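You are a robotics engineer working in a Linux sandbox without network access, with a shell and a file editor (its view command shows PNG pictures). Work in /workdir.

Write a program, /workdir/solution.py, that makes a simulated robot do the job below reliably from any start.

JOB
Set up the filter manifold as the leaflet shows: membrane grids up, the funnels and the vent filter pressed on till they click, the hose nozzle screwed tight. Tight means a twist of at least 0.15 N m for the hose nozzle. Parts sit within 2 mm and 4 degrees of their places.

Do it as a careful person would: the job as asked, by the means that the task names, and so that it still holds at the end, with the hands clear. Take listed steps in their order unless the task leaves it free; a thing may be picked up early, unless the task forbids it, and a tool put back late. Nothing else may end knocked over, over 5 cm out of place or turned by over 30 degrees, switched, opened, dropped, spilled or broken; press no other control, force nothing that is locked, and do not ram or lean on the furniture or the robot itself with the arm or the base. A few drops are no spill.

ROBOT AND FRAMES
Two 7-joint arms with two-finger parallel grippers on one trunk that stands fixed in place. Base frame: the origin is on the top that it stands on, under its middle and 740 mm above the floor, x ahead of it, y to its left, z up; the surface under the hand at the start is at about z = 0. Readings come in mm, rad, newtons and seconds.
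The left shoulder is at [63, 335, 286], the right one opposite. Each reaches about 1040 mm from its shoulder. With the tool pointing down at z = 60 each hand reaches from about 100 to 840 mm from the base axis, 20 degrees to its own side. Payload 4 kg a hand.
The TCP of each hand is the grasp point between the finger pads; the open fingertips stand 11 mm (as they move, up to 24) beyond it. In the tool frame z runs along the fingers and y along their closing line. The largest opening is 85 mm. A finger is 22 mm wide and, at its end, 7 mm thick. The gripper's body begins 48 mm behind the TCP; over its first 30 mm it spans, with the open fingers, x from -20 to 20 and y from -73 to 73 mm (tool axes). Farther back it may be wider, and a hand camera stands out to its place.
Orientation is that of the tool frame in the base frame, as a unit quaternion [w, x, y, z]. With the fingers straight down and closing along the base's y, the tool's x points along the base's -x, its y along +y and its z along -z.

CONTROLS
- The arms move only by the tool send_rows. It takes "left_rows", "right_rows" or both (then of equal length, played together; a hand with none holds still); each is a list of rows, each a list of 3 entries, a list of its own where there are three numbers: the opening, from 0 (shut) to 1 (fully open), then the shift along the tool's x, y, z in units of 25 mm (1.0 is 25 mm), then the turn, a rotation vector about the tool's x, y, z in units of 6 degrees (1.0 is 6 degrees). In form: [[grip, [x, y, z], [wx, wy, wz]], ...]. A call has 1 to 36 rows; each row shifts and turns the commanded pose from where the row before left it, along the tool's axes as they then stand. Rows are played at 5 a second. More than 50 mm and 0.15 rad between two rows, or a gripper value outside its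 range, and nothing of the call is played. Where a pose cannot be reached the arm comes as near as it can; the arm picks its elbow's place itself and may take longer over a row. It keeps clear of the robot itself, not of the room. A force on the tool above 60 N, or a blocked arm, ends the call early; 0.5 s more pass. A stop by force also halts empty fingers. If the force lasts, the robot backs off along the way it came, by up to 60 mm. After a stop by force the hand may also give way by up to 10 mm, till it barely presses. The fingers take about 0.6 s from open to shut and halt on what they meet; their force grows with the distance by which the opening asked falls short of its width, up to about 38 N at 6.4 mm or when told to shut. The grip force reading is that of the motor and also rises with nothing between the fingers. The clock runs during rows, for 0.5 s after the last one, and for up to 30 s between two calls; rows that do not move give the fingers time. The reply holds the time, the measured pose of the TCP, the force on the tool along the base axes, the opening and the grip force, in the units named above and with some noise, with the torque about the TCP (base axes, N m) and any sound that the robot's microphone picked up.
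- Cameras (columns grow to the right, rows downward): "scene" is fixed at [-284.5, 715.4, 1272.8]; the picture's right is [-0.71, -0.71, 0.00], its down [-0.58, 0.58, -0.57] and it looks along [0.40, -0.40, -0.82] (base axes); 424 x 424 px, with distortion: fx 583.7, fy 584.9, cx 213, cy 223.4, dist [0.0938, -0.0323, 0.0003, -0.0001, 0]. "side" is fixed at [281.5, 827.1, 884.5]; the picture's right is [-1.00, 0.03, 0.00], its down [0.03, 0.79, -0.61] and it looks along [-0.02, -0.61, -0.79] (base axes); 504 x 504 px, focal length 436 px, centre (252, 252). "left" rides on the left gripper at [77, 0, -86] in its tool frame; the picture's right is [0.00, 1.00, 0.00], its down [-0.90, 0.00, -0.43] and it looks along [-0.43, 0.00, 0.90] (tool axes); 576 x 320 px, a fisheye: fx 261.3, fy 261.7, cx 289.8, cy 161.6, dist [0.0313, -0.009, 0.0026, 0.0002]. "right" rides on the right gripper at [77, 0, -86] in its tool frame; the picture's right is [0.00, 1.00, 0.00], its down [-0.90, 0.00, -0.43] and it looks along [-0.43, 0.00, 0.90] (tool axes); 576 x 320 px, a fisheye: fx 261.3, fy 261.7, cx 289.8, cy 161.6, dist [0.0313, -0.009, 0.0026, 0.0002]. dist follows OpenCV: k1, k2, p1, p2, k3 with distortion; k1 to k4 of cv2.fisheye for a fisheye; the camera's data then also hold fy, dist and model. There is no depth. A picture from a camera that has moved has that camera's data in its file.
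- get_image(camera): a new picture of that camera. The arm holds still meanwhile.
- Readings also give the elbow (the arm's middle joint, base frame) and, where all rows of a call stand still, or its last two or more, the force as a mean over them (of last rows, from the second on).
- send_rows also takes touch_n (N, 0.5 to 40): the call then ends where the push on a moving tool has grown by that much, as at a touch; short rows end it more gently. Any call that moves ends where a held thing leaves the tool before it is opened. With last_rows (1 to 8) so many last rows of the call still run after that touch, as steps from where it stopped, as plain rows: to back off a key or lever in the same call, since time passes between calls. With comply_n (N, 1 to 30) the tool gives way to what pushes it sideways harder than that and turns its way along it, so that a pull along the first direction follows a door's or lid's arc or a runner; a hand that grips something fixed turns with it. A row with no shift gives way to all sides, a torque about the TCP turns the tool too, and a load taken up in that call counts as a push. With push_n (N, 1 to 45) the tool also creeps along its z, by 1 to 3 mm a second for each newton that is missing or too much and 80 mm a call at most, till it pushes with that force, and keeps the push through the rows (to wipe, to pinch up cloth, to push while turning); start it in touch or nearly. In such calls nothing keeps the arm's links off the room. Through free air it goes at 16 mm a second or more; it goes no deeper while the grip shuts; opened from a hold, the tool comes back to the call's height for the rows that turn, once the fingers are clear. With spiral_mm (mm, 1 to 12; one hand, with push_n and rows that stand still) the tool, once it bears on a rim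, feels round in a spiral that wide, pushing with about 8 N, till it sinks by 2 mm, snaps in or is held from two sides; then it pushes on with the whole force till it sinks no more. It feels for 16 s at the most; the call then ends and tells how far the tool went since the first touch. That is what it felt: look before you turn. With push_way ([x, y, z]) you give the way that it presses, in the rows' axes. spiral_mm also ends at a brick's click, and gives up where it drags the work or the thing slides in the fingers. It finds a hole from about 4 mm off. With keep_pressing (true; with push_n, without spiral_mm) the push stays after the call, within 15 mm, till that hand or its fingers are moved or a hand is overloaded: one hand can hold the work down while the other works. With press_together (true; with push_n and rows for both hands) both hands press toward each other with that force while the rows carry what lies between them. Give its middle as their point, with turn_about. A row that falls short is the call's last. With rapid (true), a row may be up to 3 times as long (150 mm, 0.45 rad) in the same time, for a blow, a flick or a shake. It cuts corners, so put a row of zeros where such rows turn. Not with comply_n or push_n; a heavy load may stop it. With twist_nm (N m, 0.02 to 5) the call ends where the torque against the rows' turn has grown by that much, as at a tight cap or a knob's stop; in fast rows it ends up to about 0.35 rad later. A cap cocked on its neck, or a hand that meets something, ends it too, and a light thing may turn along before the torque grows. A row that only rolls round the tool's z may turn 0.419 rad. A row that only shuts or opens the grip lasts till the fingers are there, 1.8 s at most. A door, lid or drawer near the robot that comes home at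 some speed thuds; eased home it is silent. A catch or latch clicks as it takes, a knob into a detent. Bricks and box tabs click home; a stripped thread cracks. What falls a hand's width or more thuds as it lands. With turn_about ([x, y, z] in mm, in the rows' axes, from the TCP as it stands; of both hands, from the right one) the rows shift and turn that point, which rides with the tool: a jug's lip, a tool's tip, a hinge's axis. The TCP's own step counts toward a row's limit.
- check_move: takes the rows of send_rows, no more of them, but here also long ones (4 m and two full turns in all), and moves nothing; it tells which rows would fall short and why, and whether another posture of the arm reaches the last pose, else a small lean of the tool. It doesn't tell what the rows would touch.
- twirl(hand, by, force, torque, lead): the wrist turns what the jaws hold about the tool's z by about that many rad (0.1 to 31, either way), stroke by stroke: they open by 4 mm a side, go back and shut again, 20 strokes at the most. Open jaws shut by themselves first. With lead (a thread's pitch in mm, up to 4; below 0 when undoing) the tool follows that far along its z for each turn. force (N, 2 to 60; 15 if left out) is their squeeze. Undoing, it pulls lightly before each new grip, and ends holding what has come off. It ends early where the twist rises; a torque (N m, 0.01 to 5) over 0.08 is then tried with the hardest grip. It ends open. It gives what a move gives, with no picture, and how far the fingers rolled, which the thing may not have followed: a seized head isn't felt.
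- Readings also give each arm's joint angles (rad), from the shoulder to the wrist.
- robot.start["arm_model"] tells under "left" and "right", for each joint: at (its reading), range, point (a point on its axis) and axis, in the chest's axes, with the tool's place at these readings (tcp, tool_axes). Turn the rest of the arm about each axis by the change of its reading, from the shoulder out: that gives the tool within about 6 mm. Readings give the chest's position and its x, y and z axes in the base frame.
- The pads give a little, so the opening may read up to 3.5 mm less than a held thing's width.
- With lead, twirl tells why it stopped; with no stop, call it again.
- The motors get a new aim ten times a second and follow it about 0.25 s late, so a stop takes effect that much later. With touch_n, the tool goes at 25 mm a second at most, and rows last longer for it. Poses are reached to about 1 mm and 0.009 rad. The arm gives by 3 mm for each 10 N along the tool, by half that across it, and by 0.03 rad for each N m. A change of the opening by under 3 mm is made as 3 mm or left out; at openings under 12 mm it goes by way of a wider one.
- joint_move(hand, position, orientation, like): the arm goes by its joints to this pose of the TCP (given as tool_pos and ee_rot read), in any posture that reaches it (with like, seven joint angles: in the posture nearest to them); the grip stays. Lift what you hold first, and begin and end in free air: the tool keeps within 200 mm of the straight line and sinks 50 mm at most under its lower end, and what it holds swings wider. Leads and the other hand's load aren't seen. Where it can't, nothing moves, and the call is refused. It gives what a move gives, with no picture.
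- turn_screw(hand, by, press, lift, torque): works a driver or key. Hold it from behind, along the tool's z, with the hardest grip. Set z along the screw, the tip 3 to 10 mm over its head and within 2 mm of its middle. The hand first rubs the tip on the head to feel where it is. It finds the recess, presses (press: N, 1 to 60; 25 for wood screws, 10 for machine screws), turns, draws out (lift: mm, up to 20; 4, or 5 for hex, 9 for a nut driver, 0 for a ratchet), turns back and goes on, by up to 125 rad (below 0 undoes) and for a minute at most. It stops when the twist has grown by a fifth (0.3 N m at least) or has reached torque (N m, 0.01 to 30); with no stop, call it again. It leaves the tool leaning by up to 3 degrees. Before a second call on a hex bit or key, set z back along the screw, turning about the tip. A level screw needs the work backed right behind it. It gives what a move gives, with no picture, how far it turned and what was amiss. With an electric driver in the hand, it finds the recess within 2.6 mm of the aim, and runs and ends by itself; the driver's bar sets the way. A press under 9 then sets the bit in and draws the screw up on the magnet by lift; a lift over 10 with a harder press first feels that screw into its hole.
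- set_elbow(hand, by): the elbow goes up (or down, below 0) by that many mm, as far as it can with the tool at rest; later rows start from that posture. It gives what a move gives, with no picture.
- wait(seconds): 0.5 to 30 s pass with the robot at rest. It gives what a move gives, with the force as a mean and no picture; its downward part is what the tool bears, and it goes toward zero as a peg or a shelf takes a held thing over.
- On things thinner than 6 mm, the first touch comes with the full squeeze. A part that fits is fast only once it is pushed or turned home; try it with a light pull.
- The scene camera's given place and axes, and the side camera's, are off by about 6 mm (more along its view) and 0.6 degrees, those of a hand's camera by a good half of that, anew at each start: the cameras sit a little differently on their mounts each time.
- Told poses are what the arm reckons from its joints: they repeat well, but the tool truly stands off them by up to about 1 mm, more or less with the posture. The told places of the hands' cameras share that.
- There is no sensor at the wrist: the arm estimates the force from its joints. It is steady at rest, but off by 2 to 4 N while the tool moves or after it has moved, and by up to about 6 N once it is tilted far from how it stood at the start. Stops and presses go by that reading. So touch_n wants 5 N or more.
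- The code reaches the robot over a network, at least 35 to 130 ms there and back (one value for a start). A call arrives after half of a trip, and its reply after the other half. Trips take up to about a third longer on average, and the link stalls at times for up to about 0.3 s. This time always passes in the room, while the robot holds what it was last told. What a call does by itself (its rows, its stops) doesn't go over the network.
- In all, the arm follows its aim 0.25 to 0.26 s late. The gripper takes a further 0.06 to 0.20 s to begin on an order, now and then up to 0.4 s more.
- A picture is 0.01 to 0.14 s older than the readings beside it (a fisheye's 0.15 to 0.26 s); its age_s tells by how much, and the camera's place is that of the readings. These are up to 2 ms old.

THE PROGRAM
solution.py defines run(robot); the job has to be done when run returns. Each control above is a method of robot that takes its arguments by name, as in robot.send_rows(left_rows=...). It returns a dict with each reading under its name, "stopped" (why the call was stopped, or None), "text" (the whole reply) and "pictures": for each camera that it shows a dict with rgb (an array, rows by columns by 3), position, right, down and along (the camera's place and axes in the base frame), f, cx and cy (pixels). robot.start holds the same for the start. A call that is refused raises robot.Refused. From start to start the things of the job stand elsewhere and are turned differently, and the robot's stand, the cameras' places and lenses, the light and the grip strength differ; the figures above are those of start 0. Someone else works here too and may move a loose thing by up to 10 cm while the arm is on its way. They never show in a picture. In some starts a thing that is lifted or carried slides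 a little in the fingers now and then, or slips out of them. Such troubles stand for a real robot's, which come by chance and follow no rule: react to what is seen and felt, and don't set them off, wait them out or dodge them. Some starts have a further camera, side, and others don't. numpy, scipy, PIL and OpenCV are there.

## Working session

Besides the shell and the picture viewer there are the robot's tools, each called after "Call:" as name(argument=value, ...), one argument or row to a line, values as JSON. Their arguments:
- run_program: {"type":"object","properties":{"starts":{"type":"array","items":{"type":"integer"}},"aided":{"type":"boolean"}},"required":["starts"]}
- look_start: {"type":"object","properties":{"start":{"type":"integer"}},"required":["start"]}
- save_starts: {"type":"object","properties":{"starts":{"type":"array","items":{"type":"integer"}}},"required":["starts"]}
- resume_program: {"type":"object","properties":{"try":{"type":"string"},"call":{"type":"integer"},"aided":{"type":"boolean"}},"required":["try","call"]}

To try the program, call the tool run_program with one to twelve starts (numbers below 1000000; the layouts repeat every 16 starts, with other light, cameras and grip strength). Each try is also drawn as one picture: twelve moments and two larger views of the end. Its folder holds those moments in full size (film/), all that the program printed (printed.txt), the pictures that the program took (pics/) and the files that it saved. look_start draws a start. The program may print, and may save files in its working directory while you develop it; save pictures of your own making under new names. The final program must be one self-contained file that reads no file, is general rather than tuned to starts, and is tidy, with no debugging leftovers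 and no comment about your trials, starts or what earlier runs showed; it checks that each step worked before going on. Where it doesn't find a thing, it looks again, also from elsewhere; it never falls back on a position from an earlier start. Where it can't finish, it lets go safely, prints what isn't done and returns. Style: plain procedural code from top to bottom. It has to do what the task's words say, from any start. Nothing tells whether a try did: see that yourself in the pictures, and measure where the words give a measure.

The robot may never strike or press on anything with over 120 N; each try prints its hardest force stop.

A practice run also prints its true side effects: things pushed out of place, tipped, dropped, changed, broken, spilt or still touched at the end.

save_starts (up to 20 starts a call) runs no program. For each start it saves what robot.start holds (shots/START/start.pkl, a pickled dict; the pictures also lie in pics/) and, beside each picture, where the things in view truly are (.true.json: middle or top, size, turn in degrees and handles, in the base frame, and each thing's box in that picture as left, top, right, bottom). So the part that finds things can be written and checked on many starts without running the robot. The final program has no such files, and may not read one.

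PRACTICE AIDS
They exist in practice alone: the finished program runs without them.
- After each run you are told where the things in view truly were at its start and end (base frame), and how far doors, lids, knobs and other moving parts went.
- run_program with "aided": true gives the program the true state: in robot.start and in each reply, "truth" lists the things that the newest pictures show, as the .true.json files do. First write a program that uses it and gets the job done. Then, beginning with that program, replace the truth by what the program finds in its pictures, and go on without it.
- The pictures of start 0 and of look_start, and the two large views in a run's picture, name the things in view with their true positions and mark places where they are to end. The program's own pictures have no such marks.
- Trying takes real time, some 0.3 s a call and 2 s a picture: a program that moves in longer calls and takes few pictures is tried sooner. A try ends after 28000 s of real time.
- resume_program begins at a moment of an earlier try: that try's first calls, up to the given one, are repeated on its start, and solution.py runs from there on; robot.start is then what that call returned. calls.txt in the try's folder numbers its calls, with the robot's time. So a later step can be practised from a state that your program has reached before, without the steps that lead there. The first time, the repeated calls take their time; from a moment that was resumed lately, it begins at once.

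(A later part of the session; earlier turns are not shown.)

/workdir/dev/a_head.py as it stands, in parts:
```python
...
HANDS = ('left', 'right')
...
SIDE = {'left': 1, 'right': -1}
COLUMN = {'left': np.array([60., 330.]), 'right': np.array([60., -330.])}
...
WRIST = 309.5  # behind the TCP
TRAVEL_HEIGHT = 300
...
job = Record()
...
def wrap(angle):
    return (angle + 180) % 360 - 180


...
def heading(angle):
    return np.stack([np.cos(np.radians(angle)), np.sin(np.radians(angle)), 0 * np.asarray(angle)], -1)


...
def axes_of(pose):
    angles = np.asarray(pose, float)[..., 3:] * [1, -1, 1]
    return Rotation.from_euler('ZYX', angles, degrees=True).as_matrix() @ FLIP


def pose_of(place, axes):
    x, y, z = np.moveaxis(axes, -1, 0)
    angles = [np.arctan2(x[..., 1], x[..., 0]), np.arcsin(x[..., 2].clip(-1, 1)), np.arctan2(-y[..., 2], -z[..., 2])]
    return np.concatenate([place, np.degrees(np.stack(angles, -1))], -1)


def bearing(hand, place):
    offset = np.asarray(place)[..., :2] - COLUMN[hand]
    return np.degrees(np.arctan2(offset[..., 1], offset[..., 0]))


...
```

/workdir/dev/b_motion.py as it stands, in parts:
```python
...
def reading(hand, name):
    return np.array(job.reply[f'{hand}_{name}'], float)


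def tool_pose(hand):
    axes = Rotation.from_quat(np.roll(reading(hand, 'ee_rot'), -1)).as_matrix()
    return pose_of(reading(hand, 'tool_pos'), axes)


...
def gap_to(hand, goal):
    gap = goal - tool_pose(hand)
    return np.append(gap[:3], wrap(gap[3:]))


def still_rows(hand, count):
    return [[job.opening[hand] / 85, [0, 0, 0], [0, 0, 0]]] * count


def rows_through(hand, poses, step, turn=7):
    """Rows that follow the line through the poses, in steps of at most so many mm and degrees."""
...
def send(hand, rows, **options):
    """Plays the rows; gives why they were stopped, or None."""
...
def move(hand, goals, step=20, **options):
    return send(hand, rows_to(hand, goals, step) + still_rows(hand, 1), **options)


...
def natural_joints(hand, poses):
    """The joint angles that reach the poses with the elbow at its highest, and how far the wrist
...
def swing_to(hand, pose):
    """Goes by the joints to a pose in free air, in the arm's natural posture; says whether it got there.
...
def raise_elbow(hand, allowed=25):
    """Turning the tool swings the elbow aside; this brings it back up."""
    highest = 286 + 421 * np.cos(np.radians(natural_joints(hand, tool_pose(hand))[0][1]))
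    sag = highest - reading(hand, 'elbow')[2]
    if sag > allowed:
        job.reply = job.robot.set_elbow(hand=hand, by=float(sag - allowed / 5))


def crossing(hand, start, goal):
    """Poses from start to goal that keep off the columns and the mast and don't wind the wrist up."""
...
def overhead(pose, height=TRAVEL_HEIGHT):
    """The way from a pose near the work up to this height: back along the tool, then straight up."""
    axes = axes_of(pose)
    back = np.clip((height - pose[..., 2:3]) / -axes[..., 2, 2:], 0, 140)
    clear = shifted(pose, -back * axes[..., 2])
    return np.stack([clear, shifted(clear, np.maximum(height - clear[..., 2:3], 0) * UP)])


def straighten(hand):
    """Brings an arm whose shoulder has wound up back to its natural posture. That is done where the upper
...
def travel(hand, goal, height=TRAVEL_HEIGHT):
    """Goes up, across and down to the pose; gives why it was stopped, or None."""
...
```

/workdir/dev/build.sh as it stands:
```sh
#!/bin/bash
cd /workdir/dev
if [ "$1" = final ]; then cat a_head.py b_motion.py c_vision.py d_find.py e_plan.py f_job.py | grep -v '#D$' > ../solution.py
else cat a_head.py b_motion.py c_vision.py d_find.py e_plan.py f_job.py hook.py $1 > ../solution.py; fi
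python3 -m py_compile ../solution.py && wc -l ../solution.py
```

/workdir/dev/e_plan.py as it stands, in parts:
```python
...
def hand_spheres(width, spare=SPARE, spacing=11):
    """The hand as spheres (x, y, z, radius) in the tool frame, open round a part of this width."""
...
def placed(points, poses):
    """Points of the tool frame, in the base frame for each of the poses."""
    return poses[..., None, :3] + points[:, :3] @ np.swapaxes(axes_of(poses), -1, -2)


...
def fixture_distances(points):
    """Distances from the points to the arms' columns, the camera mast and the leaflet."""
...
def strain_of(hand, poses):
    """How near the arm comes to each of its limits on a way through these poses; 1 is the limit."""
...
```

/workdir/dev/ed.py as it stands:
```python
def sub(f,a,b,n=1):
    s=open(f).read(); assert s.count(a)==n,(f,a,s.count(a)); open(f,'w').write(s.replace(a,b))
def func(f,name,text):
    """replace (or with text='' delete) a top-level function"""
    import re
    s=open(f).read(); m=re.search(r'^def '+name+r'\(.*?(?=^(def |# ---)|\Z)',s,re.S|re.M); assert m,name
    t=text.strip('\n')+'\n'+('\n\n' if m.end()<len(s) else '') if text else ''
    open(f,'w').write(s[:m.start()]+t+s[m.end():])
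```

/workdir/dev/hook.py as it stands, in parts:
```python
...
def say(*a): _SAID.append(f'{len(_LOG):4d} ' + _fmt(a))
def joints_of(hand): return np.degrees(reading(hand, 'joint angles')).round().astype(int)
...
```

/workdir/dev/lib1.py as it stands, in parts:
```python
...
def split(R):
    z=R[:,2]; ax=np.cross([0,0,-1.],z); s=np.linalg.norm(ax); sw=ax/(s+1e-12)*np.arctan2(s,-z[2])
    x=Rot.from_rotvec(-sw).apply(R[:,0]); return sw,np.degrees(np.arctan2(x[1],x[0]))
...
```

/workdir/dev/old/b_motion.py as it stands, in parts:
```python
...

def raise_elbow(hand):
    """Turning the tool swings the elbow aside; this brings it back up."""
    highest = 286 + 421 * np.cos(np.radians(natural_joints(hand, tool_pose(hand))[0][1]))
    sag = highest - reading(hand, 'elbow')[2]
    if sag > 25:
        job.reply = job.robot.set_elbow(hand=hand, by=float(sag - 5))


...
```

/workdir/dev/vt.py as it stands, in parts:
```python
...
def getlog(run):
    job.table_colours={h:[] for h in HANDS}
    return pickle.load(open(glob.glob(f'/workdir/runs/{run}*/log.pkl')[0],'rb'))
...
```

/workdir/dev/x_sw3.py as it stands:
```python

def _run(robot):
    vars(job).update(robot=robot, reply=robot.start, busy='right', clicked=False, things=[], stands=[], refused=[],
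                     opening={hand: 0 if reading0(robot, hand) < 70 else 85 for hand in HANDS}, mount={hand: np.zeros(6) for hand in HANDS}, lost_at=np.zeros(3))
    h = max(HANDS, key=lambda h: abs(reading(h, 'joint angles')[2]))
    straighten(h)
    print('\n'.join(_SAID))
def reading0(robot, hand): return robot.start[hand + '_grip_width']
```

Call:
resume_program(
  try="025_start60",
  call=398,
  aided=true,
)

```text
start 60: the program ran to its end; ended at 851 s after 4 calls; force stops 0; side effects: mf base0 is still touched; picture: runs/033_start60/film.png
truly, at the start (base frame, mm): steel manifold middle [231.0, -199.0, 51.0], turned -87.0 degrees; rubber bung middle [358.0, -37.0, 15.0], turned -63.0 degrees; rubber bung middle [227.0, 109.0, 15.0], turned -73.0 degrees; rubber bung middle [127.0, 139.0, 15.0], turned -91.0 degrees; filter base middle [319.0, 236.0, 28.0], turned -54.0 degrees; filter base middle [357.0, 184.0, 28.0], turned -54.0 degrees; filter base middle [396.0, 132.0, 28.0], turned -54.0 degrees; membrane disc middle [381.0, -482.0, 25.0], turned -53.0 degrees; membrane disc middle [420.0, -533.0, 25.0], turned -53.0 degrees; membrane disc middle [459.0, -585.0, 25.0], turned -53.0 degrees; filter funnel middle [260.0, -467.0, 34.0], turned -104.0 degrees; filter funnel middle [137.0, -504.0, 34.0], turned -65.0 degrees; filter funnel middle [150.0, -644.0, 34.0], turned -101.0 degrees; vent filter middle [220.0, 297.0, 28.0], turned -108.0 degrees; hose nozzle middle [324.0, -320.0, 21.0], turned -81.0 degrees; leaflet middle [574.0, -157.0, 133.0], turned -74.0 degrees
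truly, at the end (base frame, mm): steel manifold middle [231.0, -199.0, 51.0], turned -87.0 degrees; rubber bung middle [236.0, -299.0, 101.0], turned -169.0 degrees; rubber bung middle [226.0, -100.0, 101.0], turned -155.0 degrees; rubber bung middle [231.0, -198.0, 101.0], turned -46.0 degrees; filter base middle [245.0, 97.0, 274.0], turned -87.0 degrees; filter base middle [236.0, -299.0, 111.0], turned -68.0 degrees; filter base middle [356.0, 19.0, 16.0], turned 168.0 degrees; membrane disc middle [381.0, -482.0, 25.0], turned -53.0 degrees; membrane disc middle [420.0, -533.0, 25.0], turned -53.0 degrees; membrane disc middle [459.0, -585.0, 25.0], turned -53.0 degrees; filter funnel middle [260.0, -467.0, 34.0], turned -104.0 degrees; filter funnel middle [137.0, -504.0, 34.0], turned -65.0 degrees; filter funnel middle [150.0, -644.0, 34.0], turned -101.0 degrees; vent filter middle [222.0, -34.0, 86.0], turned -10.0 degrees; hose nozzle middle [240.0, -364.0, 94.0], turned 148.0 degrees; drying block middle [357.0, 184.0, 13.0], turned -54.0 degrees
   1   straighten [175 -43 94 116 47 68 -67] 0
   3   staged [157 -34 70 110 32 84 -60] [-0.67 -0.64 0.50 0.37 -0.14 0.08]
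   4   raised [136 -10 76 110 10 73 -29]
   5   straightened [80 -1 28 109 1 72 -18]
calls 5 pics 0 cpu 0
```

```bash
cd /workdir/runs; ls -d 02[0-3]*; grep -n "175" 020_start55/said.txt | head -5 | cut -c1-200; head -5 021_start55/calls.txt; head -3 021_start55/printed.txt | cut -c1-200; ls 021_start55
```

```text
020_start55
020_start56
021_start55
022_start55
023_start55
52: 251   TRAVEL None [179.8 68.1 -203.2 81.3 12.5 -1.0] [164 -74 -27 116 -37 118 -175]
53: 254   TRAVEL None [26.6 5.9 -203.8 -34.9 2.2 -0.17] [175 -62 -57 96 -55 118 -7]
54: 257   TRAVEL None [20.7 2.5 -202.0 -3.5 1.9 -0.15] [175 -62 -57 96 -56 117 -7]
55: 260   TRAVEL None [14.9 -2.6 -203.8 -98.6 1.2 -0.01] [175 -63 -58 94 -56 118 46]
68: 340   CARRY fell short [-51.3 -228.9 -217.0 0.00 0.00 0.34] [175 16 -176 112 1 83 9]
1 7.9 s send_rows
2 8.8 s send_rows
3 14.6 s send_rows
4 15.5 s send_rows
5 15.6 s get_image
right [ 170. -620.  329.  -70.   -0.    0.] [ 16  -7  80 104   7  78  -8]
ok right [ 170. -620.  329.  -70.   -0.    0.] like [-70.   1.  -0. 102.  -0.  78.  -0.] -> [-32  -1  38 103   0  78   0] None 
ok right [ 170. -620.  330.  -70.    0.    0.] like [-69.   0.  -0. 102.   0.  78.  -1.] -> [-32  -1  38 103   0  78   0] None 
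calls.txt
film
film.png
log.pkl
printed.txt
said.txt
solution.py
```

```bash
cd /workdir/dev && sed -i "s/abs(reading(h, 'joint angles')\[2\]))/abs(reading(h, 'joint angles')[0]))/" x_sw3.py && ./build.sh x_sw3.py
```

```text
1748 ../solution.py
```

Call:
resume_program(
  try="020_start55",
  call=339,
  aided=true,
)

```text
start 55: the program ran to its end; ended at 642 s after 5 calls; force stops 0; side effects: mf bung2 is still touched; picture: runs/034_start55/film.png
truly, at the start (base frame, mm): steel manifold middle [217.0, 214.0, 51.0], turned -96.0 degrees; rubber bung middle [291.0, 514.0, 15.0], turned -85.0 degrees; rubber bung middle [112.0, 461.0, 15.0], turned -88.0 degrees; rubber bung middle [335.0, 604.0, 15.0], turned -73.0 degrees; filter base middle [358.0, 504.0, 28.0], turned -90.0 degrees; filter base middle [358.0, 439.0, 28.0], turned -90.0 degrees; filter base middle [359.0, 374.0, 28.0], turned -90.0 degrees; membrane disc middle [337.0, -90.0, 25.0], turned -87.0 degrees; membrane disc middle [341.0, -155.0, 25.0], turned -87.0 degrees; membrane disc middle [345.0, -220.0, 25.0], turned -87.0 degrees; filter funnel middle [127.0, -82.0, 34.0], turned -56.0 degrees; filter funnel middle [227.0, -158.0, 34.0], turned -85.0 degrees; filter funnel middle [127.0, -189.0, 34.0], turned -111.0 degrees; vent filter middle [253.0, 690.0, 28.0], turned -96.0 degrees; hose nozzle middle [330.0, -20.0, 21.0], turned -91.0 degrees; drying block middle [358.0, 439.0, 13.0], turned -90.0 degrees
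truly, at the end (base frame, mm): steel manifold middle [218.0, 214.0, 51.0], turned -96.0 degrees; rubber bung middle [41.0, 216.0, 17.0], turned -153.0 degrees; rubber bung middle [112.0, 461.0, 15.0], turned -88.0 degrees; rubber bung middle [358.0, 352.0, 275.0], turned -34.0 degrees; filter base middle [358.0, 504.0, 28.0], turned -90.0 degrees; filter base middle [358.0, 439.0, 28.0], turned -90.0 degrees; filter base middle [359.0, 374.0, 28.0], turned -90.0 degrees; membrane disc middle [337.0, -90.0, 25.0], turned -87.0 degrees; membrane disc middle [341.0, -155.0, 25.0], turned -87.0 degrees; membrane disc middle [345.0, -220.0, 25.0], turned -87.0 degrees; filter funnel middle [127.0, -82.0, 34.0], turned -56.0 degrees; filter funnel middle [227.0, -158.0, 34.0], turned -85.0 degrees; filter funnel middle [127.0, -189.0, 34.0], turned -111.0 degrees; vent filter middle [235.0, 378.0, 86.0], turned -54.0 degrees; hose nozzle middle [200.0, 50.0, 94.0], turned -122.0 degrees; drying block middle [358.0, 439.0, 13.0], turned -90.0 degrees
   1   straighten [174 16 -176 113 1 83 10] 0
   3   staged [174 0 -177 108 0 72 10] [-0.12 -0.26 -0.50 0.00 0.00 0.34]
   3   raised [174 0 -177 108 0 72 10]
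   3   REFUSED joint_move it found no way there; nothing moved [174 0 -177 108 0 72 10]
   3   swing refused [357.2 352.1 300.0 0.00 0.00 0.00]
   3   REFUSED joint_move it found no way there; nothing moved [174 0 -177 108 0 72 10]
   3   swing refused [317.2 352.1 300.0 0.00 0.00 0.00]
   3   REFUSED joint_move it found no way there; nothing moved [174 0 -177 108 0 72 10]
   3   swing refused [287.2 352.1 330.0 0.00 0.00 0.00]
   3   straightened [174 0 -177 108 0 72 10]
calls 3 pics 0 cpu 0
```

Call:
resume_program(
  try="020_start55",
  call=250,
  aided=true,
)

```text
start 55: the program ran to its end; ended at 516 s after 7 calls; force stops 0; side effects: none; picture: runs/035_start55/film.png
truly, at the start (base frame, mm): steel manifold middle [217.0, 214.0, 51.0], turned -96.0 degrees; rubber bung middle [291.0, 514.0, 15.0], turned -85.0 degrees; rubber bung middle [112.0, 461.0, 15.0], turned -88.0 degrees; rubber bung middle [335.0, 604.0, 15.0], turned -73.0 degrees; filter base middle [358.0, 504.0, 28.0], turned -90.0 degrees; filter base middle [358.0, 439.0, 28.0], turned -90.0 degrees; filter base middle [359.0, 374.0, 28.0], turned -90.0 degrees; membrane disc middle [337.0, -90.0, 25.0], turned -87.0 degrees; membrane disc middle [341.0, -155.0, 25.0], turned -87.0 degrees; membrane disc middle [345.0, -220.0, 25.0], turned -87.0 degrees; filter funnel middle [127.0, -82.0, 34.0], turned -56.0 degrees; filter funnel middle [227.0, -158.0, 34.0], turned -85.0 degrees; filter funnel middle [127.0, -189.0, 34.0], turned -111.0 degrees; vent filter middle [253.0, 690.0, 28.0], turned -96.0 degrees; hose nozzle middle [330.0, -20.0, 21.0], turned -91.0 degrees; drying block middle [358.0, 439.0, 13.0], turned -90.0 degrees
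truly, at the end (base frame, mm): steel manifold middle [218.0, 214.0, 51.0], turned -96.0 degrees; rubber bung middle [41.0, 216.0, 17.0], turned -153.0 degrees; rubber bung middle [112.0, 461.0, 15.0], turned -88.0 degrees; rubber bung middle [335.0, 604.0, 15.0], turned -73.0 degrees; filter base middle [358.0, 504.0, 28.0], turned -90.0 degrees; filter base middle [358.0, 439.0, 28.0], turned -90.0 degrees; filter base middle [359.0, 374.0, 28.0], turned -90.0 degrees; membrane disc middle [337.0, -90.0, 25.0], turned -87.0 degrees; membrane disc middle [341.0, -155.0, 25.0], turned -87.0 degrees; membrane disc middle [345.0, -220.0, 25.0], turned -87.0 degrees; filter funnel middle [127.0, -82.0, 34.0], turned -56.0 degrees; filter funnel middle [227.0, -158.0, 34.0], turned -85.0 degrees; filter funnel middle [127.0, -189.0, 34.0], turned -111.0 degrees; vent filter middle [235.0, 378.0, 86.0], turned -54.0 degrees; hose nozzle middle [200.0, 50.0, 94.0], turned -122.0 degrees; vent block middle [253.0, 690.0, 9.0], turned -96.0 degrees
   1   straighten [164 -74 -26 117 -37 118 -175] 0
   4   staged [176 -63 -47 107 -44 117 87] [21.9 0.97 0.30 -69.5 2.5 -0.10]
   5   raised [176 -63 -47 107 -44 117 87]
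   5   REFUSED joint_move it found no way there; nothing moved [176 -63 -47 107 -44 117 87]
   5   swing refused [259.5 551.4 300.0 -21.4 0.00 0.00]
   5   REFUSED joint_move it found no way there; nothing moved [176 -63 -47 107 -44 117 87]
   5   swing refused [219.5 551.4 300.0 -21.4 0.00 0.00]
   5   REFUSED joint_move it found no way there; nothing moved [176 -63 -47 107 -44 117 87]
   5   swing refused [189.5 551.4 330.0 -21.4 0.00 0.00]
   5   straightened [176 -63 -47 107 -44 117 87]
calls 5 pics 0 cpu 0
```

```bash
cd /workdir/dev && export OMP_NUM_THREADS=1 OPENBLAS_NUM_THREADS=1 && cat > t51.py <<'E'
from vt import *
L=getlog(sys.argv[1]); a,b=int(sys.argv[2]),int(sys.argv[3])
for i in range(a,b):
    n,k,r,who=L[i]
    if n=='get_image': continue
    h=k.get('hand') or ('left' if 'left_rows' in k else 'right')
    ax=Rotation.from_quat(np.roll(r[h+'_ee_rot'],-1)).as_matrix(); p=pose_of(np.array(r[h+'_tool_pos']),ax)
    print(i,n[:6],h,p.round(),np.degrees(r[h+'_joint angles']).round(),natural_joints(h,p)[0].round()[:2],r['stopped'] or '',' '.join(w.split(':')[0] for w in who[3:]))
E
python3 t51.py 020_start55 232 252 | cut -c1-220
```

```text
232 send_r right [ 170. -620.  330.  -70.   -0.    0.] [-143.   12.  -85.  100.   12.   79.  -15.] [-69.   1.]  set_up search_for look_from travel park travel move send
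233 send_r left [228. 149. 322. -70.   8.  -0.] [ 25. -14. -13. 115.  -8.  71.  35.] [ 42. -13.]  set_up search_for look_from travel send
234 send_r left [230. 150. 320. -70.   8.  -0.] [ 25. -14. -12. 116.  -8.  71.  35.] [ 42. -13.]  set_up search_for look_from travel move send
236 send_r left [300. 109. 320.   0.   8.  -0.] [ 18.  -0. -29. 105.   6.  70. -49.] [48. -1.]  set_up search_for look_from travel send
237 send_r left [300. 111. 320.  -0.   8.   0.] [ 18.  -1. -30. 105.   6.  70. -49.] [48. -1.]  set_up search_for look_from travel move send
239 send_r left [109. 128. 240. -60. -20.   0.] [ 34.  10. -42. 116.   1.  76. -17.] [71.  7.]  set_up search_for examine close_view travel send
240 send_r left [ 84. 169. 100. -60. -20.  -0.] [ 44.  25. -36. 137.  11.  42. -30.] [73. 20.]  set_up search_for examine close_view travel move send
242 send_r left [-77. 195. 240. 180. -40.  -0.] [157.  18.  -2. 114.  14.  86.  16.] [158.  18.]  set_up search_for examine close_view travel send
243 send_r left [  12.  197.   84. -180.  -40.    0.] [153.  34.   2. 138.  24.  46.   6.] [152.  34.]  set_up search_for examine close_view travel move send
245 send_r left [ -43.  318.  300. -111.  -27.    0.] [151. -12.  11. 124. -10.  91. -27.] [138. -11.]  set_up fit_part pick_up travel send
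246 send_r left [ -35.  314.  300. -101.  -25.    2.] [147. -14.  10. 125. -10.  91. -34.] [133. -14.]  set_up fit_part pick_up travel send
247 send_r left [ -36.  315.  300. -101.  -25.    2.] [147. -14.  10. 125. -10.  91. -34.] [133. -14.]  set_up fit_part pick_up travel move send
248 send_r left [ 78. 506. 299. -57. -18.   2.] [ 148.  -65.  -10.  129.  -30.  112. -108.] [-55. -28.]  set_up fit_part pick_up travel send
249 set_el left [ 78. 507. 300. -57. -18.   2.] [ 173.  -59.  -20.  129.  -32.   96. -134.] [-56. -28.]  set_up fit_part pick_up travel raise_elbow
250 send_r left [156. 536. 299. -21. -12.   1.] [ 164.  -74.  -27.  116.  -37.  118. -175.] [-48.  -8.]  set_up fit_part pick_up travel move send
251 send_r left [300. 592. 300. 138.  -2.   0.] [176. -62. -56.  98. -54. 117. -18.] [-49.   8.]  set_up fit_part pick_up travel send
```

```bash
cd /workdir/dev && export OMP_NUM_THREADS=1 OPENBLAS_NUM_THREADS=1 && cat > /tmp/e1.py <<'E'
from ed import *
func('b_motion.py','straighten','''def straighten(hand):
    """Brings an arm whose shoulder has wound up back to its natural posture. That is done off the joints'
    stops, and where the upper arm stands upright, since the hand hardly swings there."""
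    say('  straighten', joints_of(hand), job.opening[hand])  #D
    if move(hand, overhead(tool_pose(hand)), 35):
        return
    start, joints = tool_pose(hand), np.degrees(reading(hand, 'joint angles'))
    swing, over = bearing(hand, start[:3] - WRIST * axes_of(start)[:, 2]), joints - joints.clip(-145, 145)
    turn = np.clip(swing + SIDE[hand] * (over[0] - over[2]), -60, 60) - swing
    stage = np.array([*COLUMN[hand] + 298 * heading(swing + turn)[:2], TRAVEL_HEIGHT, start[3] + turn, 0, 0])
    if not send(hand, rows_through(hand, crossing(hand, start, stage), 25)):
        raise_elbow(hand, 5)
        say('  staged', joints_of(hand), gap_to(hand, stage))  #D
        swing_to(hand, stage)
    say('  straightened', joints_of(hand))  #D
''')
E
PYTHONPATH=. python3 /tmp/e1.py; ./build.sh x_sw3.py
```

```text
1747 ../solution.py
```

Call:
resume_program(
  try="020_start55",
  call=339,
  aided=true,
)

```text
start 55: the program ran to its end; ended at 643 s after 5 calls; force stops 0; side effects: mf bung2 is still touched; picture: runs/036_start55/film.png
truly, at the start (base frame, mm): steel manifold middle [217.0, 214.0, 51.0], turned -96.0 degrees; rubber bung middle [291.0, 514.0, 15.0], turned -85.0 degrees; rubber bung middle [112.0, 461.0, 15.0], turned -88.0 degrees; rubber bung middle [335.0, 604.0, 15.0], turned -73.0 degrees; filter base middle [358.0, 504.0, 28.0], turned -90.0 degrees; filter base middle [358.0, 439.0, 28.0], turned -90.0 degrees; filter base middle [359.0, 374.0, 28.0], turned -90.0 degrees; membrane disc middle [337.0, -90.0, 25.0], turned -87.0 degrees; membrane disc middle [341.0, -155.0, 25.0], turned -87.0 degrees; membrane disc middle [345.0, -220.0, 25.0], turned -87.0 degrees; filter funnel middle [127.0, -82.0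, 34.0], turned -56.0 degrees; filter funnel middle [227.0, -158.0, 34.0], turned -85.0 degrees; filter funnel middle [127.0, -189.0, 34.0], turned -111.0 degrees; vent filter middle [253.0, 690.0, 28.0], turned -96.0 degrees; hose nozzle middle [330.0, -20.0, 21.0], turned -91.0 degrees; drying block middle [358.0, 439.0, 13.0], turned -90.0 degrees
truly, at the end (base frame, mm): steel manifold middle [218.0, 214.0, 51.0], turned -96.0 degrees; rubber bung middle [41.0, 216.0, 17.0], turned -153.0 degrees; rubber bung middle [112.0, 461.0, 15.0], turned -88.0 degrees; rubber bung middle [211.0, 588.0, 275.0], turned 22.0 degrees; filter base middle [358.0, 504.0, 28.0], turned -90.0 degrees; filter base middle [358.0, 439.0, 28.0], turned -90.0 degrees; filter base middle [359.0, 374.0, 28.0], turned -90.0 degrees; membrane disc middle [337.0, -90.0, 25.0], turned -87.0 degrees; membrane disc middle [341.0, -155.0, 25.0], turned -87.0 degrees; membrane disc middle [345.0, -220.0, 25.0], turned -87.0 degrees; filter funnel middle [127.0, -82.0, 34.0], turned -56.0 degrees; filter funnel middle [227.0, -158.0, 34.0], turned -85.0 degrees; filter funnel middle [127.0, -189.0, 34.0], turned -111.0 degrees; vent filter middle [235.0, 378.0, 86.0], turned -54.0 degrees; hose nozzle middle [200.0, 50.0, 94.0], turned -122.0 degrees; vent block middle [253.0, 690.0, 9.0], turned -96.0 degrees
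   1   straighten [174 16 -176 113 1 83 10] 0
   3   staged [149 -1 -147 107 -1 72 9] [-0.90 0.68 -0.60 0.20 -0.15 0.21]
   3   REFUSED joint_move it found no way there; nothing moved [149 -1 -147 107 -1 72 9]
   3   swing refused [209.0 588.1 300.0 55.7 0.00 0.00]
   3   REFUSED joint_move it found no way there; nothing moved [149 -1 -147 107 -1 72 9]
   3   swing refused [169.0 588.1 300.0 55.7 0.00 0.00]
   3   REFUSED joint_move it found no way there; nothing moved [149 -1 -147 107 -1 72 9]
   3   swing refused [139.0 588.1 330.0 55.7 0.00 0.00]
   3   straightened [149 -1 -147 107 -1 72 9]
calls 3 pics 0 cpu 0
```

```bash
cd /workdir/dev && cat > x_sw4.py <<'E'

def _run(robot):
    vars(job).update(robot=robot, reply=robot.start, busy='right', clicked=False, things=[], stands=[], refused=[],
                     opening={hand: 0 if robot.start[hand + '_grip_width'] < 70 else 85 for hand in HANDS}, mount={hand: np.zeros(6) for hand in HANDS}, lost_at=np.zeros(3))
    h = max(HANDS, key=lambda h: abs(reading(h, 'joint angles')[0]))
    straighten(h)
    pose = tool_pose(h); turn = np.roll(Rotation.from_matrix(axes_of(pose)).as_quat(), 1)
    nat = natural_joints(h, pose)[0]; q0 = np.degrees(reading(h, 'joint angles'))
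    def jm(like):
        t = job.reply['time_s']
        try:
            job.reply = robot.joint_move(hand=h, position=pose[:3].tolist(), orientation=turn.tolist(), like=np.radians(like).tolist())
            print('ok  ', like.round(), joints_of(h), round(job.reply['time_s'] - t, 1)); return True
        except robot.Refused as e: print('refused', like.round())
    for f in (1, .9, .8, .7, .6, .5, .4, .3, .2):
        if jm(q0 + f * (nat - q0)): break
    for _ in range(2):
        q0 = np.degrees(reading(h, 'joint angles'))
        for f in (1, .75, .5, .25):
            if jm(q0 + f * (nat - q0)): break
E
./build.sh x_sw4.py
```

```text
1759 ../solution.py
```

Call:
resume_program(
  try="020_start55",
  call=339,
  aided=true,
)

```text
start 55: the program ran to its end; ended at 646 s after 20 calls; force stops 0; side effects: mf bung2 is still touched; picture: runs/037_start55/film.png
truly, at the start (base frame, mm): steel manifold middle [217.0, 214.0, 51.0], turned -96.0 degrees; rubber bung middle [291.0, 514.0, 15.0], turned -85.0 degrees; rubber bung middle [112.0, 461.0, 15.0], turned -88.0 degrees; rubber bung middle [335.0, 604.0, 15.0], turned -73.0 degrees; filter base middle [358.0, 504.0, 28.0], turned -90.0 degrees; filter base middle [358.0, 439.0, 28.0], turned -90.0 degrees; filter base middle [359.0, 374.0, 28.0], turned -90.0 degrees; membrane disc middle [337.0, -90.0, 25.0], turned -87.0 degrees; membrane disc middle [341.0, -155.0, 25.0], turned -87.0 degrees; membrane disc middle [345.0, -220.0, 25.0], turned -87.0 degrees; filter funnel middle [127.0, -82.0, 34.0], turned -56.0 degrees; filter funnel middle [227.0, -158.0, 34.0], turned -85.0 degrees; filter funnel middle [127.0, -189.0, 34.0], turned -111.0 degrees; vent filter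 middle [253.0, 690.0, 28.0], turned -96.0 degrees; hose nozzle middle [330.0, -20.0, 21.0], turned -91.0 degrees; drying block middle [358.0, 439.0, 13.0], turned -90.0 degrees
truly, at the end (base frame, mm): steel manifold middle [218.0, 214.0, 51.0], turned -96.0 degrees; rubber bung middle [41.0, 216.0, 17.0], turned -153.0 degrees; rubber bung middle [112.0, 461.0, 15.0], turned -88.0 degrees; rubber bung middle [210.0, 589.0, 274.0], turned 22.0 degrees; filter base middle [358.0, 504.0, 28.0], turned -90.0 degrees; filter base middle [358.0, 439.0, 28.0], turned -90.0 degrees; filter base middle [359.0, 374.0, 28.0], turned -90.0 degrees; membrane disc middle [337.0, -90.0, 25.0], turned -87.0 degrees; membrane disc middle [341.0, -155.0, 25.0], turned -87.0 degrees; membrane disc middle [345.0, -220.0, 25.0], turned -87.0 degrees; filter funnel middle [127.0, -82.0, 34.0], turned -56.0 degrees; filter funnel middle [227.0, -158.0, 34.0], turned -85.0 degrees; filter funnel middle [127.0, -189.0, 34.0], turned -111.0 degrees; vent filter middle [235.0, 378.0, 86.0], turned -54.0 degrees; hose nozzle middle [200.0, 50.0, 94.0], turned -122.0 degrees; vent block middle [253.0, 690.0, 9.0], turned -96.0 degrees
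refused [-60.   0.   0. 108.   0.  72.   4.]
refused [-39.   0. -15. 108.   0.  72.   5.]
refused [-18.  -0. -29. 108.   0.  72.   5.]
refused [  3.  -0. -44. 108.   0.  72.   6.]
refused [ 24.  -0. -59. 108.   0.  72.   6.]
refused [ 44.  -0. -73. 108.  -0.  72.   7.]
ok   [ 65.  -0. -88. 108.  -0.  72.   7.] [ 149   -1 -147  107    0   72    9] 1.9
refused [-60.   0.   0. 108.   0.  72.   4.]
refused [ -8.  -0. -37. 108.   0.  72.   5.]
refused [ 44.  -0. -73. 108.  -0.  72.   7.]
ok   [  97.   -1. -110.  107.   -0.   72.    8.] [ 149   -1 -147  107    0   72    9] 0.9
refused [-60.   0.   0. 108.   0.  72.   4.]
refused [ -8.  -0. -37. 108.   0.  72.   5.]
refused [ 44.  -0. -73. 108.  -0.  72.   7.]
ok   [  97.   -1. -110.  107.   -0.   72.    8.] [ 149   -1 -147  107    0   72    9] 0.9
calls 6 pics 0 cpu 0
```

```bash
cd /workdir/dev && export OMP_NUM_THREADS=1 OPENBLAS_NUM_THREADS=1 && cp b_motion.py old/b_motion_jm.py && cat > /tmp/e1.py <<'E'
from ed import *
func('b_motion.py','straighten','''def straighten(hand):
    """Unwinds a shoulder that has turned over. With the elbow held aside, the hand goes out or in to where
    the upper arm has to lean the way that it does."""
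    say('  straighten', joints_of(hand), job.opening[hand])  #D
    if move(hand, overhead(tool_pose(hand)), 35):
        return
    if elbow_sag(hand) < 35:
        job.reply = job.robot.set_elbow(hand=hand, by=elbow_sag(hand) - 45)
    say('  aside', joints_of(hand))  #D
    start, reach = tool_pose(hand), 390 if reading(hand, 'joint angles')[1] > 0 else 210
    swing = bearing(hand, start[:3] - WRIST * axes_of(start)[:, 2])
    turn = np.clip(swing, -60, 60) - swing
    stage = np.array([*COLUMN[hand] + reach * heading(swing + turn)[:2], TRAVEL_HEIGHT, start[3] + turn, 0, 0])
    if not send(hand, rows_through(hand, crossing(hand, start, stage), 25) + still_rows(hand, 1)):
        say('  staged', joints_of(hand), gap_to(hand, stage))  #D
        raise_elbow(hand, 0)
    say('  straightened', joints_of(hand))  #D
''')
func('b_motion.py','raise_elbow','''def elbow_sag(hand):
    """How far the elbow stands under its highest place."""
    return float(286 + 421 * np.cos(np.radians(natural_joints(hand, tool_pose(hand))[0][1])) - reading(hand, 'elbow')[2])


def raise_elbow(hand, allowed=25):
    """Turning the tool swings the elbow aside; this brings it back up."""
    if elbow_sag(hand) > allowed:
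        job.reply = job.robot.set_elbow(hand=hand, by=elbow_sag(hand) - allowed / 5)
''')
E
PYTHONPATH=. python3 /tmp/e1.py; cat > x_rand.py <<'E'

def _run(robot):
    vars(job).update(robot=robot, reply=robot.start, busy='right', clicked=False, things=[], stands=[], refused=[],
                     opening={hand: 85 for hand in HANDS}, mount={hand: np.zeros(6) for hand in HANDS}, lost_at=np.zeros(3))
    rng = np.random.default_rng(int(robot.start['pictures']['left']['rgb'].sum()) % 100000)
    job.leaflet = np.array([470, 100, 0.]); n = bad = 0
    for k in range(120):
        hand = HANDS[k // 20 % 2]
        while True:
            goal = np.array([rng.uniform(80, 400), SIDE[hand] * rng.uniform(-200, 650), rng.uniform(170, 200), rng.uniform(-180, 180), rng.choice([0, 0, 0, -8, 8, 16, -16, 32, -32]), 0])
            way = np.vstack([goal, overhead(goal)]); S = hand_spheres(85)
            if strain_of(hand, way).max() < .8 and abs(wrap(goal[3] - bearing(hand, goal))) < 130 and min((d - S[:, 3]).min() for d in fixture_distances(placed(S, way))) > 30: break
        job.opening[hand] = 0 if k % 2 else 60
        stopped = travel(hand, goal, 220 if k % 2 else 300)
        if stopped: say('STOPPED', stopped, hand, goal, joints_of(hand))
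    print(sum('straighten ' in s for s in _SAID), 'straightenings', sum('STOPPED' in s for s in _SAID), 'stopped')
E
./build.sh x_rand.py
```

```text
1760 ../solution.py
```

Call:
run_program(
  starts=[0],
  aided=true,
)

```text
start 0: the program ran to its end; ended at 825 s after 278 calls; force stops 0; side effects: none; picture: runs/038_start0/film.png
truly, at the start (base frame, mm): steel manifold middle [212.0, 106.0, 51.0], turned -93.0 degrees; rubber bung middle [181.0, 366.0, 15.0], turned -91.0 degrees; rubber bung middle [202.0, 434.0, 15.0], turned -68.0 degrees; rubber bung middle [270.0, 481.0, 15.0], turned -84.0 degrees; filter base middle [402.0, 492.0, 28.0], turned -53.0 degrees; filter base middle [441.0, 440.0, 28.0], turned -53.0 degrees; filter base middle [480.0, 388.0, 28.0], turned -53.0 degrees; membrane disc middle [353.0, -172.0, 25.0], turned -91.0 degrees; membrane disc middle [352.0, -237.0, 25.0], turned -91.0 degrees; membrane disc middle [350.0, -302.0, 25.0], turned -91.0 degrees; filter funnel middle [160.0, -166.0, 34.0], turned -100.0 degrees; filter funnel middle [152.0, -256.0, 34.0], turned -108.0 degrees; filter funnel middle [252.0, -345.0, 34.0], turned -59.0 degrees; vent filter middle [254.0, 607.0, 28.0], turned -58.0 degrees; hose nozzle middle [352.0, -100.0, 21.0], turned -120.0 degrees; drying block middle [441.0, 440.0, 13.0], turned -53.0 degrees
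truly, at the end (base frame, mm): steel manifold middle [212.0, 106.0, 51.0], turned -93.0 degrees; rubber bung middle [181.0, 366.0, 15.0], turned -91.0 degrees; rubber bung middle [202.0, 434.0, 15.0], turned -68.0 degrees; rubber bung middle [270.0, 481.0, 15.0], turned -84.0 degrees; filter base middle [402.0, 492.0, 28.0], turned -53.0 degrees; filter base middle [441.0, 440.0, 28.0], turned -53.0 degrees; filter base middle [480.0, 388.0, 28.0], turned -53.0 degrees; membrane disc middle [353.0, -172.0, 25.0], turned -91.0 degrees; membrane disc middle [352.0, -237.0, 25.0], turned -91.0 degrees; membrane disc middle [350.0, -302.0, 25.0], turned -91.0 degrees; filter funnel middle [160.0, -166.0, 34.0], turned -100.0 degrees; filter funnel middle [152.0, -256.0, 34.0], turned -108.0 degrees; filter funnel middle [252.0, -345.0, 34.0], turned -59.0 degrees; vent filter middle [254.0, 607.0, 28.0], turned -58.0 degrees; hose nozzle middle [352.0, -100.0, 21.0], turned -120.0 degrees; vent block middle [254.0, 607.0, 9.0], turned -58.0 degrees
2 straightenings 0 stopped
calls 279 pics 0 cpu 1
```

```bash
cd /workdir/runs; cat 038_start0/said.txt | sed 's/ \[-\?0\.[0-9]* .*//' | tr -s ' ' | tr '\n' '|' | sed 's/| [0-9]* straighten /\n/g; s/| [0-9]* / /g' | cut -c1-260
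```

```text
 223 straighten [164 -26 115 131 39 76 6] 0 aside [163 -29 93 109 32 104 1] staged [131 -33 49 120 24 83 -9] straightened [80 -15 26 119 7 75 24]
[-23 -10 -87 130 -13 51 118] 60 aside [-12 -26 -56 115 -22 81 136] staged [-18 -25 -48 118 -19 80 134] straightened [16 -15 -32 118 -8 75 113]|
```

```bash
cd /workdir/dev && sed -i "s/abs(reading(h, 'joint angles')\[0\]))/abs(reading(h, 'joint angles')[2]))/" x_sw3.py && ./build.sh x_sw3.py
```

```text
1752 ../solution.py
```

Call:
resume_program(
  try="024_start58",
  call=310,
  aided=true,
)

```text
start 58: the program ran to its end; ended at 576 s after 4 calls; force stops 0; side effects: mf bung0 is still touched; picture: runs/039_start58/film.png
truly, at the start (base frame, mm): steel manifold middle [217.0, 5.0, 51.0], turned -88.0 degrees; rubber bung middle [233.0, 267.0, 15.0], turned -67.0 degrees; rubber bung middle [195.0, 333.0, 15.0], turned -106.0 degrees; rubber bung middle [230.0, 392.0, 15.0], turned -90.0 degrees; filter base middle [325.0, 450.0, 28.0], turned -64.0 degrees; filter base middle [353.0, 391.0, 28.0], turned -64.0 degrees; filter base middle [381.0, 333.0, 28.0], turned -64.0 degrees; membrane disc middle [355.0, -292.0, 25.0], turned -76.0 degrees; membrane disc middle [371.0, -355.0, 25.0], turned -76.0 degrees; membrane disc middle [387.0, -418.0, 25.0], turned -76.0 degrees; filter funnel middle [348.0, -166.0, 34.0], turned -93.0 degrees; filter funnel middle [205.0, -258.0, 34.0], turned -99.0 degrees; filter funnel middle [179.0, -358.0, 34.0], turned -120.0 degrees; vent filter middle [217.0, 455.0, 28.0], turned -79.0 degrees; hose nozzle middle [396.0, -93.0, 21.0], turned -95.0 degrees; leaflet middle [555.0, -37.0, 133.0], turned -83.0 degrees
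truly, at the end (base frame, mm): steel manifold middle [217.0, 5.0, 51.0], turned -88.0 degrees; rubber bung middle [254.0, 9.0, 273.0], turned -88.0 degrees; rubber bung middle [195.0, 333.0, 15.0], turned -106.0 degrees; rubber bung middle [230.0, 392.0, 15.0], turned -90.0 degrees; filter base middle [325.0, 450.0, 28.0], turned -64.0 degrees; filter base middle [353.0, 391.0, 28.0], turned -64.0 degrees; filter base middle [381.0, 333.0, 28.0], turned -64.0 degrees; membrane disc middle [355.0, -292.0, 25.0], turned -76.0 degrees; membrane disc middle [371.0, -355.0, 25.0], turned -76.0 degrees; membrane disc middle [387.0, -418.0, 25.0], turned -76.0 degrees; filter funnel middle [348.0, -166.0, 34.0], turned -93.0 degrees; filter funnel middle [205.0, -258.0, 34.0], turned -99.0 degrees; filter funnel middle [179.0, -358.0, 34.0], turned -120.0 degrees; vent filter middle [210.0, 170.0, 86.0], turned 114.0 degrees; hose nozzle middle [223.0, -160.0, 89.0], turned -36.0 degrees; vent block middle [217.0, 455.0, 9.0], turned -79.0 degrees
   1   straighten [-76 14 -154 104 6 89 -19] 0
   3   aside [-16 30 -128 103 23 96 -54]
   4   staged [9 37 -87 93 37 86 -53] [0.90 -0.95 0.10 -0.05 -0.09 -0.21]
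   5   straightened [32 15 -36 93 9 74 -24]
calls 5 pics 0 cpu 0
```

Call:
resume_program(
  try="025_start60",
  call=398,
  aided=true,
)

```text
start 60: the program ran to its end; ended at 848 s after 3 calls; force stops 0; side effects: mf base0 is still touched; picture: runs/040_start60/film.png
truly, at the start (base frame, mm): steel manifold middle [231.0, -199.0, 51.0], turned -87.0 degrees; rubber bung middle [358.0, -37.0, 15.0], turned -63.0 degrees; rubber bung middle [227.0, 109.0, 15.0], turned -73.0 degrees; rubber bung middle [127.0, 139.0, 15.0], turned -91.0 degrees; filter base middle [319.0, 236.0, 28.0], turned -54.0 degrees; filter base middle [357.0, 184.0, 28.0], turned -54.0 degrees; filter base middle [396.0, 132.0, 28.0], turned -54.0 degrees; membrane disc middle [381.0, -482.0, 25.0], turned -53.0 degrees; membrane disc middle [420.0, -533.0, 25.0], turned -53.0 degrees; membrane disc middle [459.0, -585.0, 25.0], turned -53.0 degrees; filter funnel middle [260.0, -467.0, 34.0], turned -104.0 degrees; filter funnel middle [137.0, -504.0, 34.0], turned -65.0 degrees; filter funnel middle [150.0, -644.0, 34.0], turned -101.0 degrees; vent filter middle [220.0, 297.0, 28.0], turned -108.0 degrees; hose nozzle middle [324.0, -320.0, 21.0], turned -81.0 degrees; leaflet middle [574.0, -157.0, 133.0], turned -74.0 degrees
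truly, at the end (base frame, mm): steel manifold middle [231.0, -199.0, 51.0], turned -87.0 degrees; rubber bung middle [236.0, -299.0, 101.0], turned -169.0 degrees; rubber bung middle [226.0, -100.0, 101.0], turned -155.0 degrees; rubber bung middle [231.0, -198.0, 101.0], turned -46.0 degrees; filter base middle [191.0, 166.0, 273.0], turned -88.0 degrees; filter base middle [236.0, -299.0, 111.0], turned -68.0 degrees; filter base middle [356.0, 19.0, 16.0], turned 168.0 degrees; membrane disc middle [381.0, -482.0, 25.0], turned -53.0 degrees; membrane disc middle [420.0, -533.0, 25.0], turned -53.0 degrees; membrane disc middle [459.0, -585.0, 25.0], turned -53.0 degrees; filter funnel middle [260.0, -467.0, 34.0], turned -104.0 degrees; filter funnel middle [137.0, -504.0, 34.0], turned -65.0 degrees; filter funnel middle [150.0, -644.0, 34.0], turned -101.0 degrees; vent filter middle [222.0, -34.0, 86.0], turned -10.0 degrees; hose nozzle middle [240.0, -364.0, 94.0], turned 148.0 degrees; vent block middle [220.0, 297.0, 9.0], turned -108.0 degrees
   1   straighten [175 -43 94 116 47 68 -67] 0
   2   aside [168 -36 81 102 36 84 -58]
   3   staged [142 -36 49 120 27 86 -67] [-0.81 -0.84 0.10 0.37 -0.25 0.04]
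   4   straightened [88 -16 27 120 8 74 -30]
calls 4 pics 0 cpu 0
```

```bash
cd /workdir/dev && cat > /tmp/e1.py <<'E'
from ed import *
sub('b_motion.py',"        raise_elbow(hand, 0)\n","        job.reply = job.robot.set_elbow(hand=hand, by=elbow_sag(hand) + 15)\n")
func('b_motion.py','raise_elbow','''def raise_elbow(hand):
    """Turning the tool swings the elbow aside; this brings it back up."""
    if elbow_sag(hand) > 25:
        job.reply = job.robot.set_elbow(hand=hand, by=elbow_sag(hand) - 5)
''')
E
PYTHONPATH=. python3 /tmp/e1.py; sed -i "s/^    straighten(h)$/    straighten(h); print(travel(h, [231, -199 * SIDE[h], 200, -60 * SIDE[h], 0, 0], 200), joints_of(h))/" x_sw3.py; ./build.sh x_sw3.py
```

```text
1752 ../solution.py
```

Call:
resume_program(
  try="025_start60",
  call=398,
  aided=true,
)

```text
start 60: the program ran to its end; ended at 854 s after 7 calls; force stops 0; side effects: mf base0 is still touched; picture: runs/041_start60/film.png
truly, at the start (base frame, mm): steel manifold middle [231.0, -199.0, 51.0], turned -87.0 degrees; rubber bung middle [358.0, -37.0, 15.0], turned -63.0 degrees; rubber bung middle [227.0, 109.0, 15.0], turned -73.0 degrees; rubber bung middle [127.0, 139.0, 15.0], turned -91.0 degrees; filter base middle [319.0, 236.0, 28.0], turned -54.0 degrees; filter base middle [357.0, 184.0, 28.0], turned -54.0 degrees; filter base middle [396.0, 132.0, 28.0], turned -54.0 degrees; membrane disc middle [381.0, -482.0, 25.0], turned -53.0 degrees; membrane disc middle [420.0, -533.0, 25.0], turned -53.0 degrees; membrane disc middle [459.0, -585.0, 25.0], turned -53.0 degrees; filter funnel middle [260.0, -467.0, 34.0], turned -104.0 degrees; filter funnel middle [137.0, -504.0, 34.0], turned -65.0 degrees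; filter funnel middle [150.0, -644.0, 34.0], turned -101.0 degrees; vent filter middle [220.0, 297.0, 28.0], turned -108.0 degrees; hose nozzle middle [324.0, -320.0, 21.0], turned -81.0 degrees; leaflet middle [574.0, -157.0, 133.0], turned -74.0 degrees
truly, at the end (base frame, mm): steel manifold middle [231.0, -199.0, 51.0], turned -87.0 degrees; rubber bung middle [236.0, -299.0, 101.0], turned -169.0 degrees; rubber bung middle [226.0, -100.0, 101.0], turned -155.0 degrees; rubber bung middle [231.0, -198.0, 101.0], turned -46.0 degrees; filter base middle [231.0, -198.0, 175.0], turned -113.0 degrees; filter base middle [236.0, -299.0, 111.0], turned -68.0 degrees; filter base middle [356.0, 19.0, 16.0], turned 168.0 degrees; membrane disc middle [381.0, -482.0, 25.0], turned -53.0 degrees; membrane disc middle [420.0, -533.0, 25.0], turned -53.0 degrees; membrane disc middle [459.0, -585.0, 25.0], turned -53.0 degrees; filter funnel middle [260.0, -467.0, 34.0], turned -104.0 degrees; filter funnel middle [137.0, -504.0, 34.0], turned -65.0 degrees; filter funnel middle [150.0, -644.0, 34.0], turned -101.0 degrees; vent filter middle [222.0, -34.0, 86.0], turned -10.0 degrees; hose nozzle middle [240.0, -364.0, 94.0], turned 148.0 degrees; leaflet middle [574.0, -157.0, 133.0], turned -74.0 degrees
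None [ 89  40  33  73 -22  73   3]
   1   straighten [175 -43 94 116 47 68 -67] 0
   2   aside [168 -35 81 102 36 84 -58]
   3   staged [142 -36 50 120 27 86 -66] [-1.1 -0.98 0.10 0.26 0.11 0.03]
   4   straightened [101 -18 36 120 11 75 -35]
calls 8 pics 0 cpu 0
```

```bash
cd /workdir/dev && cat > /tmp/e1.py <<'E'
from ed import *
sub('b_motion.py',"        job.reply = job.robot.set_elbow(hand=hand, by=elbow_sag(hand) + 15)\n","        raise_elbow(hand)\n")
sub('b_motion.py',"    say('  aside', joints_of(hand))  #D\n","")
sub('b_motion.py',"        say('  staged', joints_of(hand), gap_to(hand, stage))  #D\n","")
E
PYTHONPATH=. python3 /tmp/e1.py; grep -n "SWING_HEIGHT" *.py | grep -v "^x_\|^t"; sed -i 's/range(120)/range(240)/; s/rng.uniform(80, 400)/rng.uniform(80, 380)/' x_rand.py; ./build.sh x_rand.py
```

```text
a_head.py:23:SWING_HEIGHT = 380  # height at which an arm may change its posture
f_job.py:434:    move(plan.hand, overhead(tool_pose(plan.hand), SWING_HEIGHT), 25)
f_job.py:441:    swing_to(plan.hand, np.array([290, SIDE[plan.hand] * 100, SWING_HEIGHT, bearing(plan.hand, MEETING), 0, 0]))
1758 ../solution.py
```

Call:
run_program(
  starts=[1],
  aided=true,
)

```text
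start 1: the program ran to its end; ended at 1759 s after 580 calls; force stops 0; side effects: none; picture: runs/042_start1/film.png
truly, at the start (base frame, mm): steel manifold middle [217.0, -86.0, 51.0], turned -86.0 degrees; rubber bung middle [115.0, 148.0, 15.0], turned -57.0 degrees; rubber bung middle [183.0, 218.0, 15.0], turned -80.0 degrees; rubber bung middle [124.0, 226.0, 15.0], turned -93.0 degrees; filter base middle [307.0, 355.0, 28.0], turned -81.0 degrees; filter base middle [317.0, 291.0, 28.0], turned -81.0 degrees; filter base middle [327.0, 227.0, 28.0], turned -81.0 degrees; membrane disc middle [353.0, -373.0, 25.0], turned -105.0 degrees; membrane disc middle [337.0, -436.0, 25.0], turned -105.0 degrees; membrane disc middle [320.0, -498.0, 25.0], turned -105.0 degrees; filter funnel middle [203.0, -366.0, 34.0], turned -76.0 degrees; filter funnel middle [203.0, -451.0, 34.0], turned -92.0 degrees; filter funnel middle [226.0, -558.0, 34.0], turned -76.0 degrees; vent filter middle [225.0, 351.0, 28.0], turned -90.0 degrees; hose nozzle middle [331.0, -251.0, 21.0], turned -63.0 degrees; membrane rest middle [337.0, -436.0, 11.0], turned -105.0 degrees
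truly, at the end (base frame, mm): steel manifold middle [217.0, -86.0, 51.0], turned -86.0 degrees; rubber bung middle [115.0, 148.0, 15.0], turned -57.0 degrees; rubber bung middle [183.0, 218.0, 15.0], turned -80.0 degrees; rubber bung middle [124.0, 226.0, 15.0], turned -93.0 degrees; filter base middle [307.0, 355.0, 28.0], turned -81.0 degrees; filter base middle [317.0, 291.0, 28.0], turned -81.0 degrees; filter base middle [327.0, 227.0, 28.0], turned -81.0 degrees; membrane disc middle [353.0, -373.0, 25.0], turned -105.0 degrees; membrane disc middle [337.0, -436.0, 25.0], turned -105.0 degrees; membrane disc middle [320.0, -498.0, 25.0], turned -105.0 degrees; filter funnel middle [203.0, -366.0, 34.0], turned -76.0 degrees; filter funnel middle [203.0, -451.0, 34.0], turned -92.0 degrees; filter funnel middle [226.0, -558.0, 34.0], turned -76.0 degrees; vent filter middle [225.0, 351.0, 28.0], turned -90.0 degrees; hose nozzle middle [331.0, -251.0, 21.0], turned -63.0 degrees; leaflet middle [576.0, -45.0, 133.0], turned -80.0 degrees
6 straightenings 0 stopped
calls 581 pics 0 cpu 3
```

```bash
cd /workdir/runs; cat 042_start1/said.txt | tr -s ' ' | tr '\n' '|' | sed 's/| [0-9]* straighten /\n/g; s/| [0-9]* / /g' | cut -c1-260
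```

```text
 27 straighten [106 -22 129 117 22 51 109] 60 straightened [16 -17 34 120 10 75 113]
[-132 -20 -140 117 3 52 -108] 60 straightened [-29 -17 -38 118 -11 76 -103]
[21 -11 80 103 10 79 -13] 60 straightened [-10 -18 36 120 11 76 -19]
[-105 -26 -137 103 -21 59 106] 0 straightened [-6 -17 -38 118 -10 76 101]
[67 -18 109 125 10 38 35] 0 straightened [-9 -18 34 120 10 75 38]
[21 -12 79 104 12 79 -15] 60 straightened [-11 -18 35 120 10 76 -19]|
```

```bash
cd /workdir/dev && ./build.sh x_drop.py
```

```text
1772 ../solution.py
```

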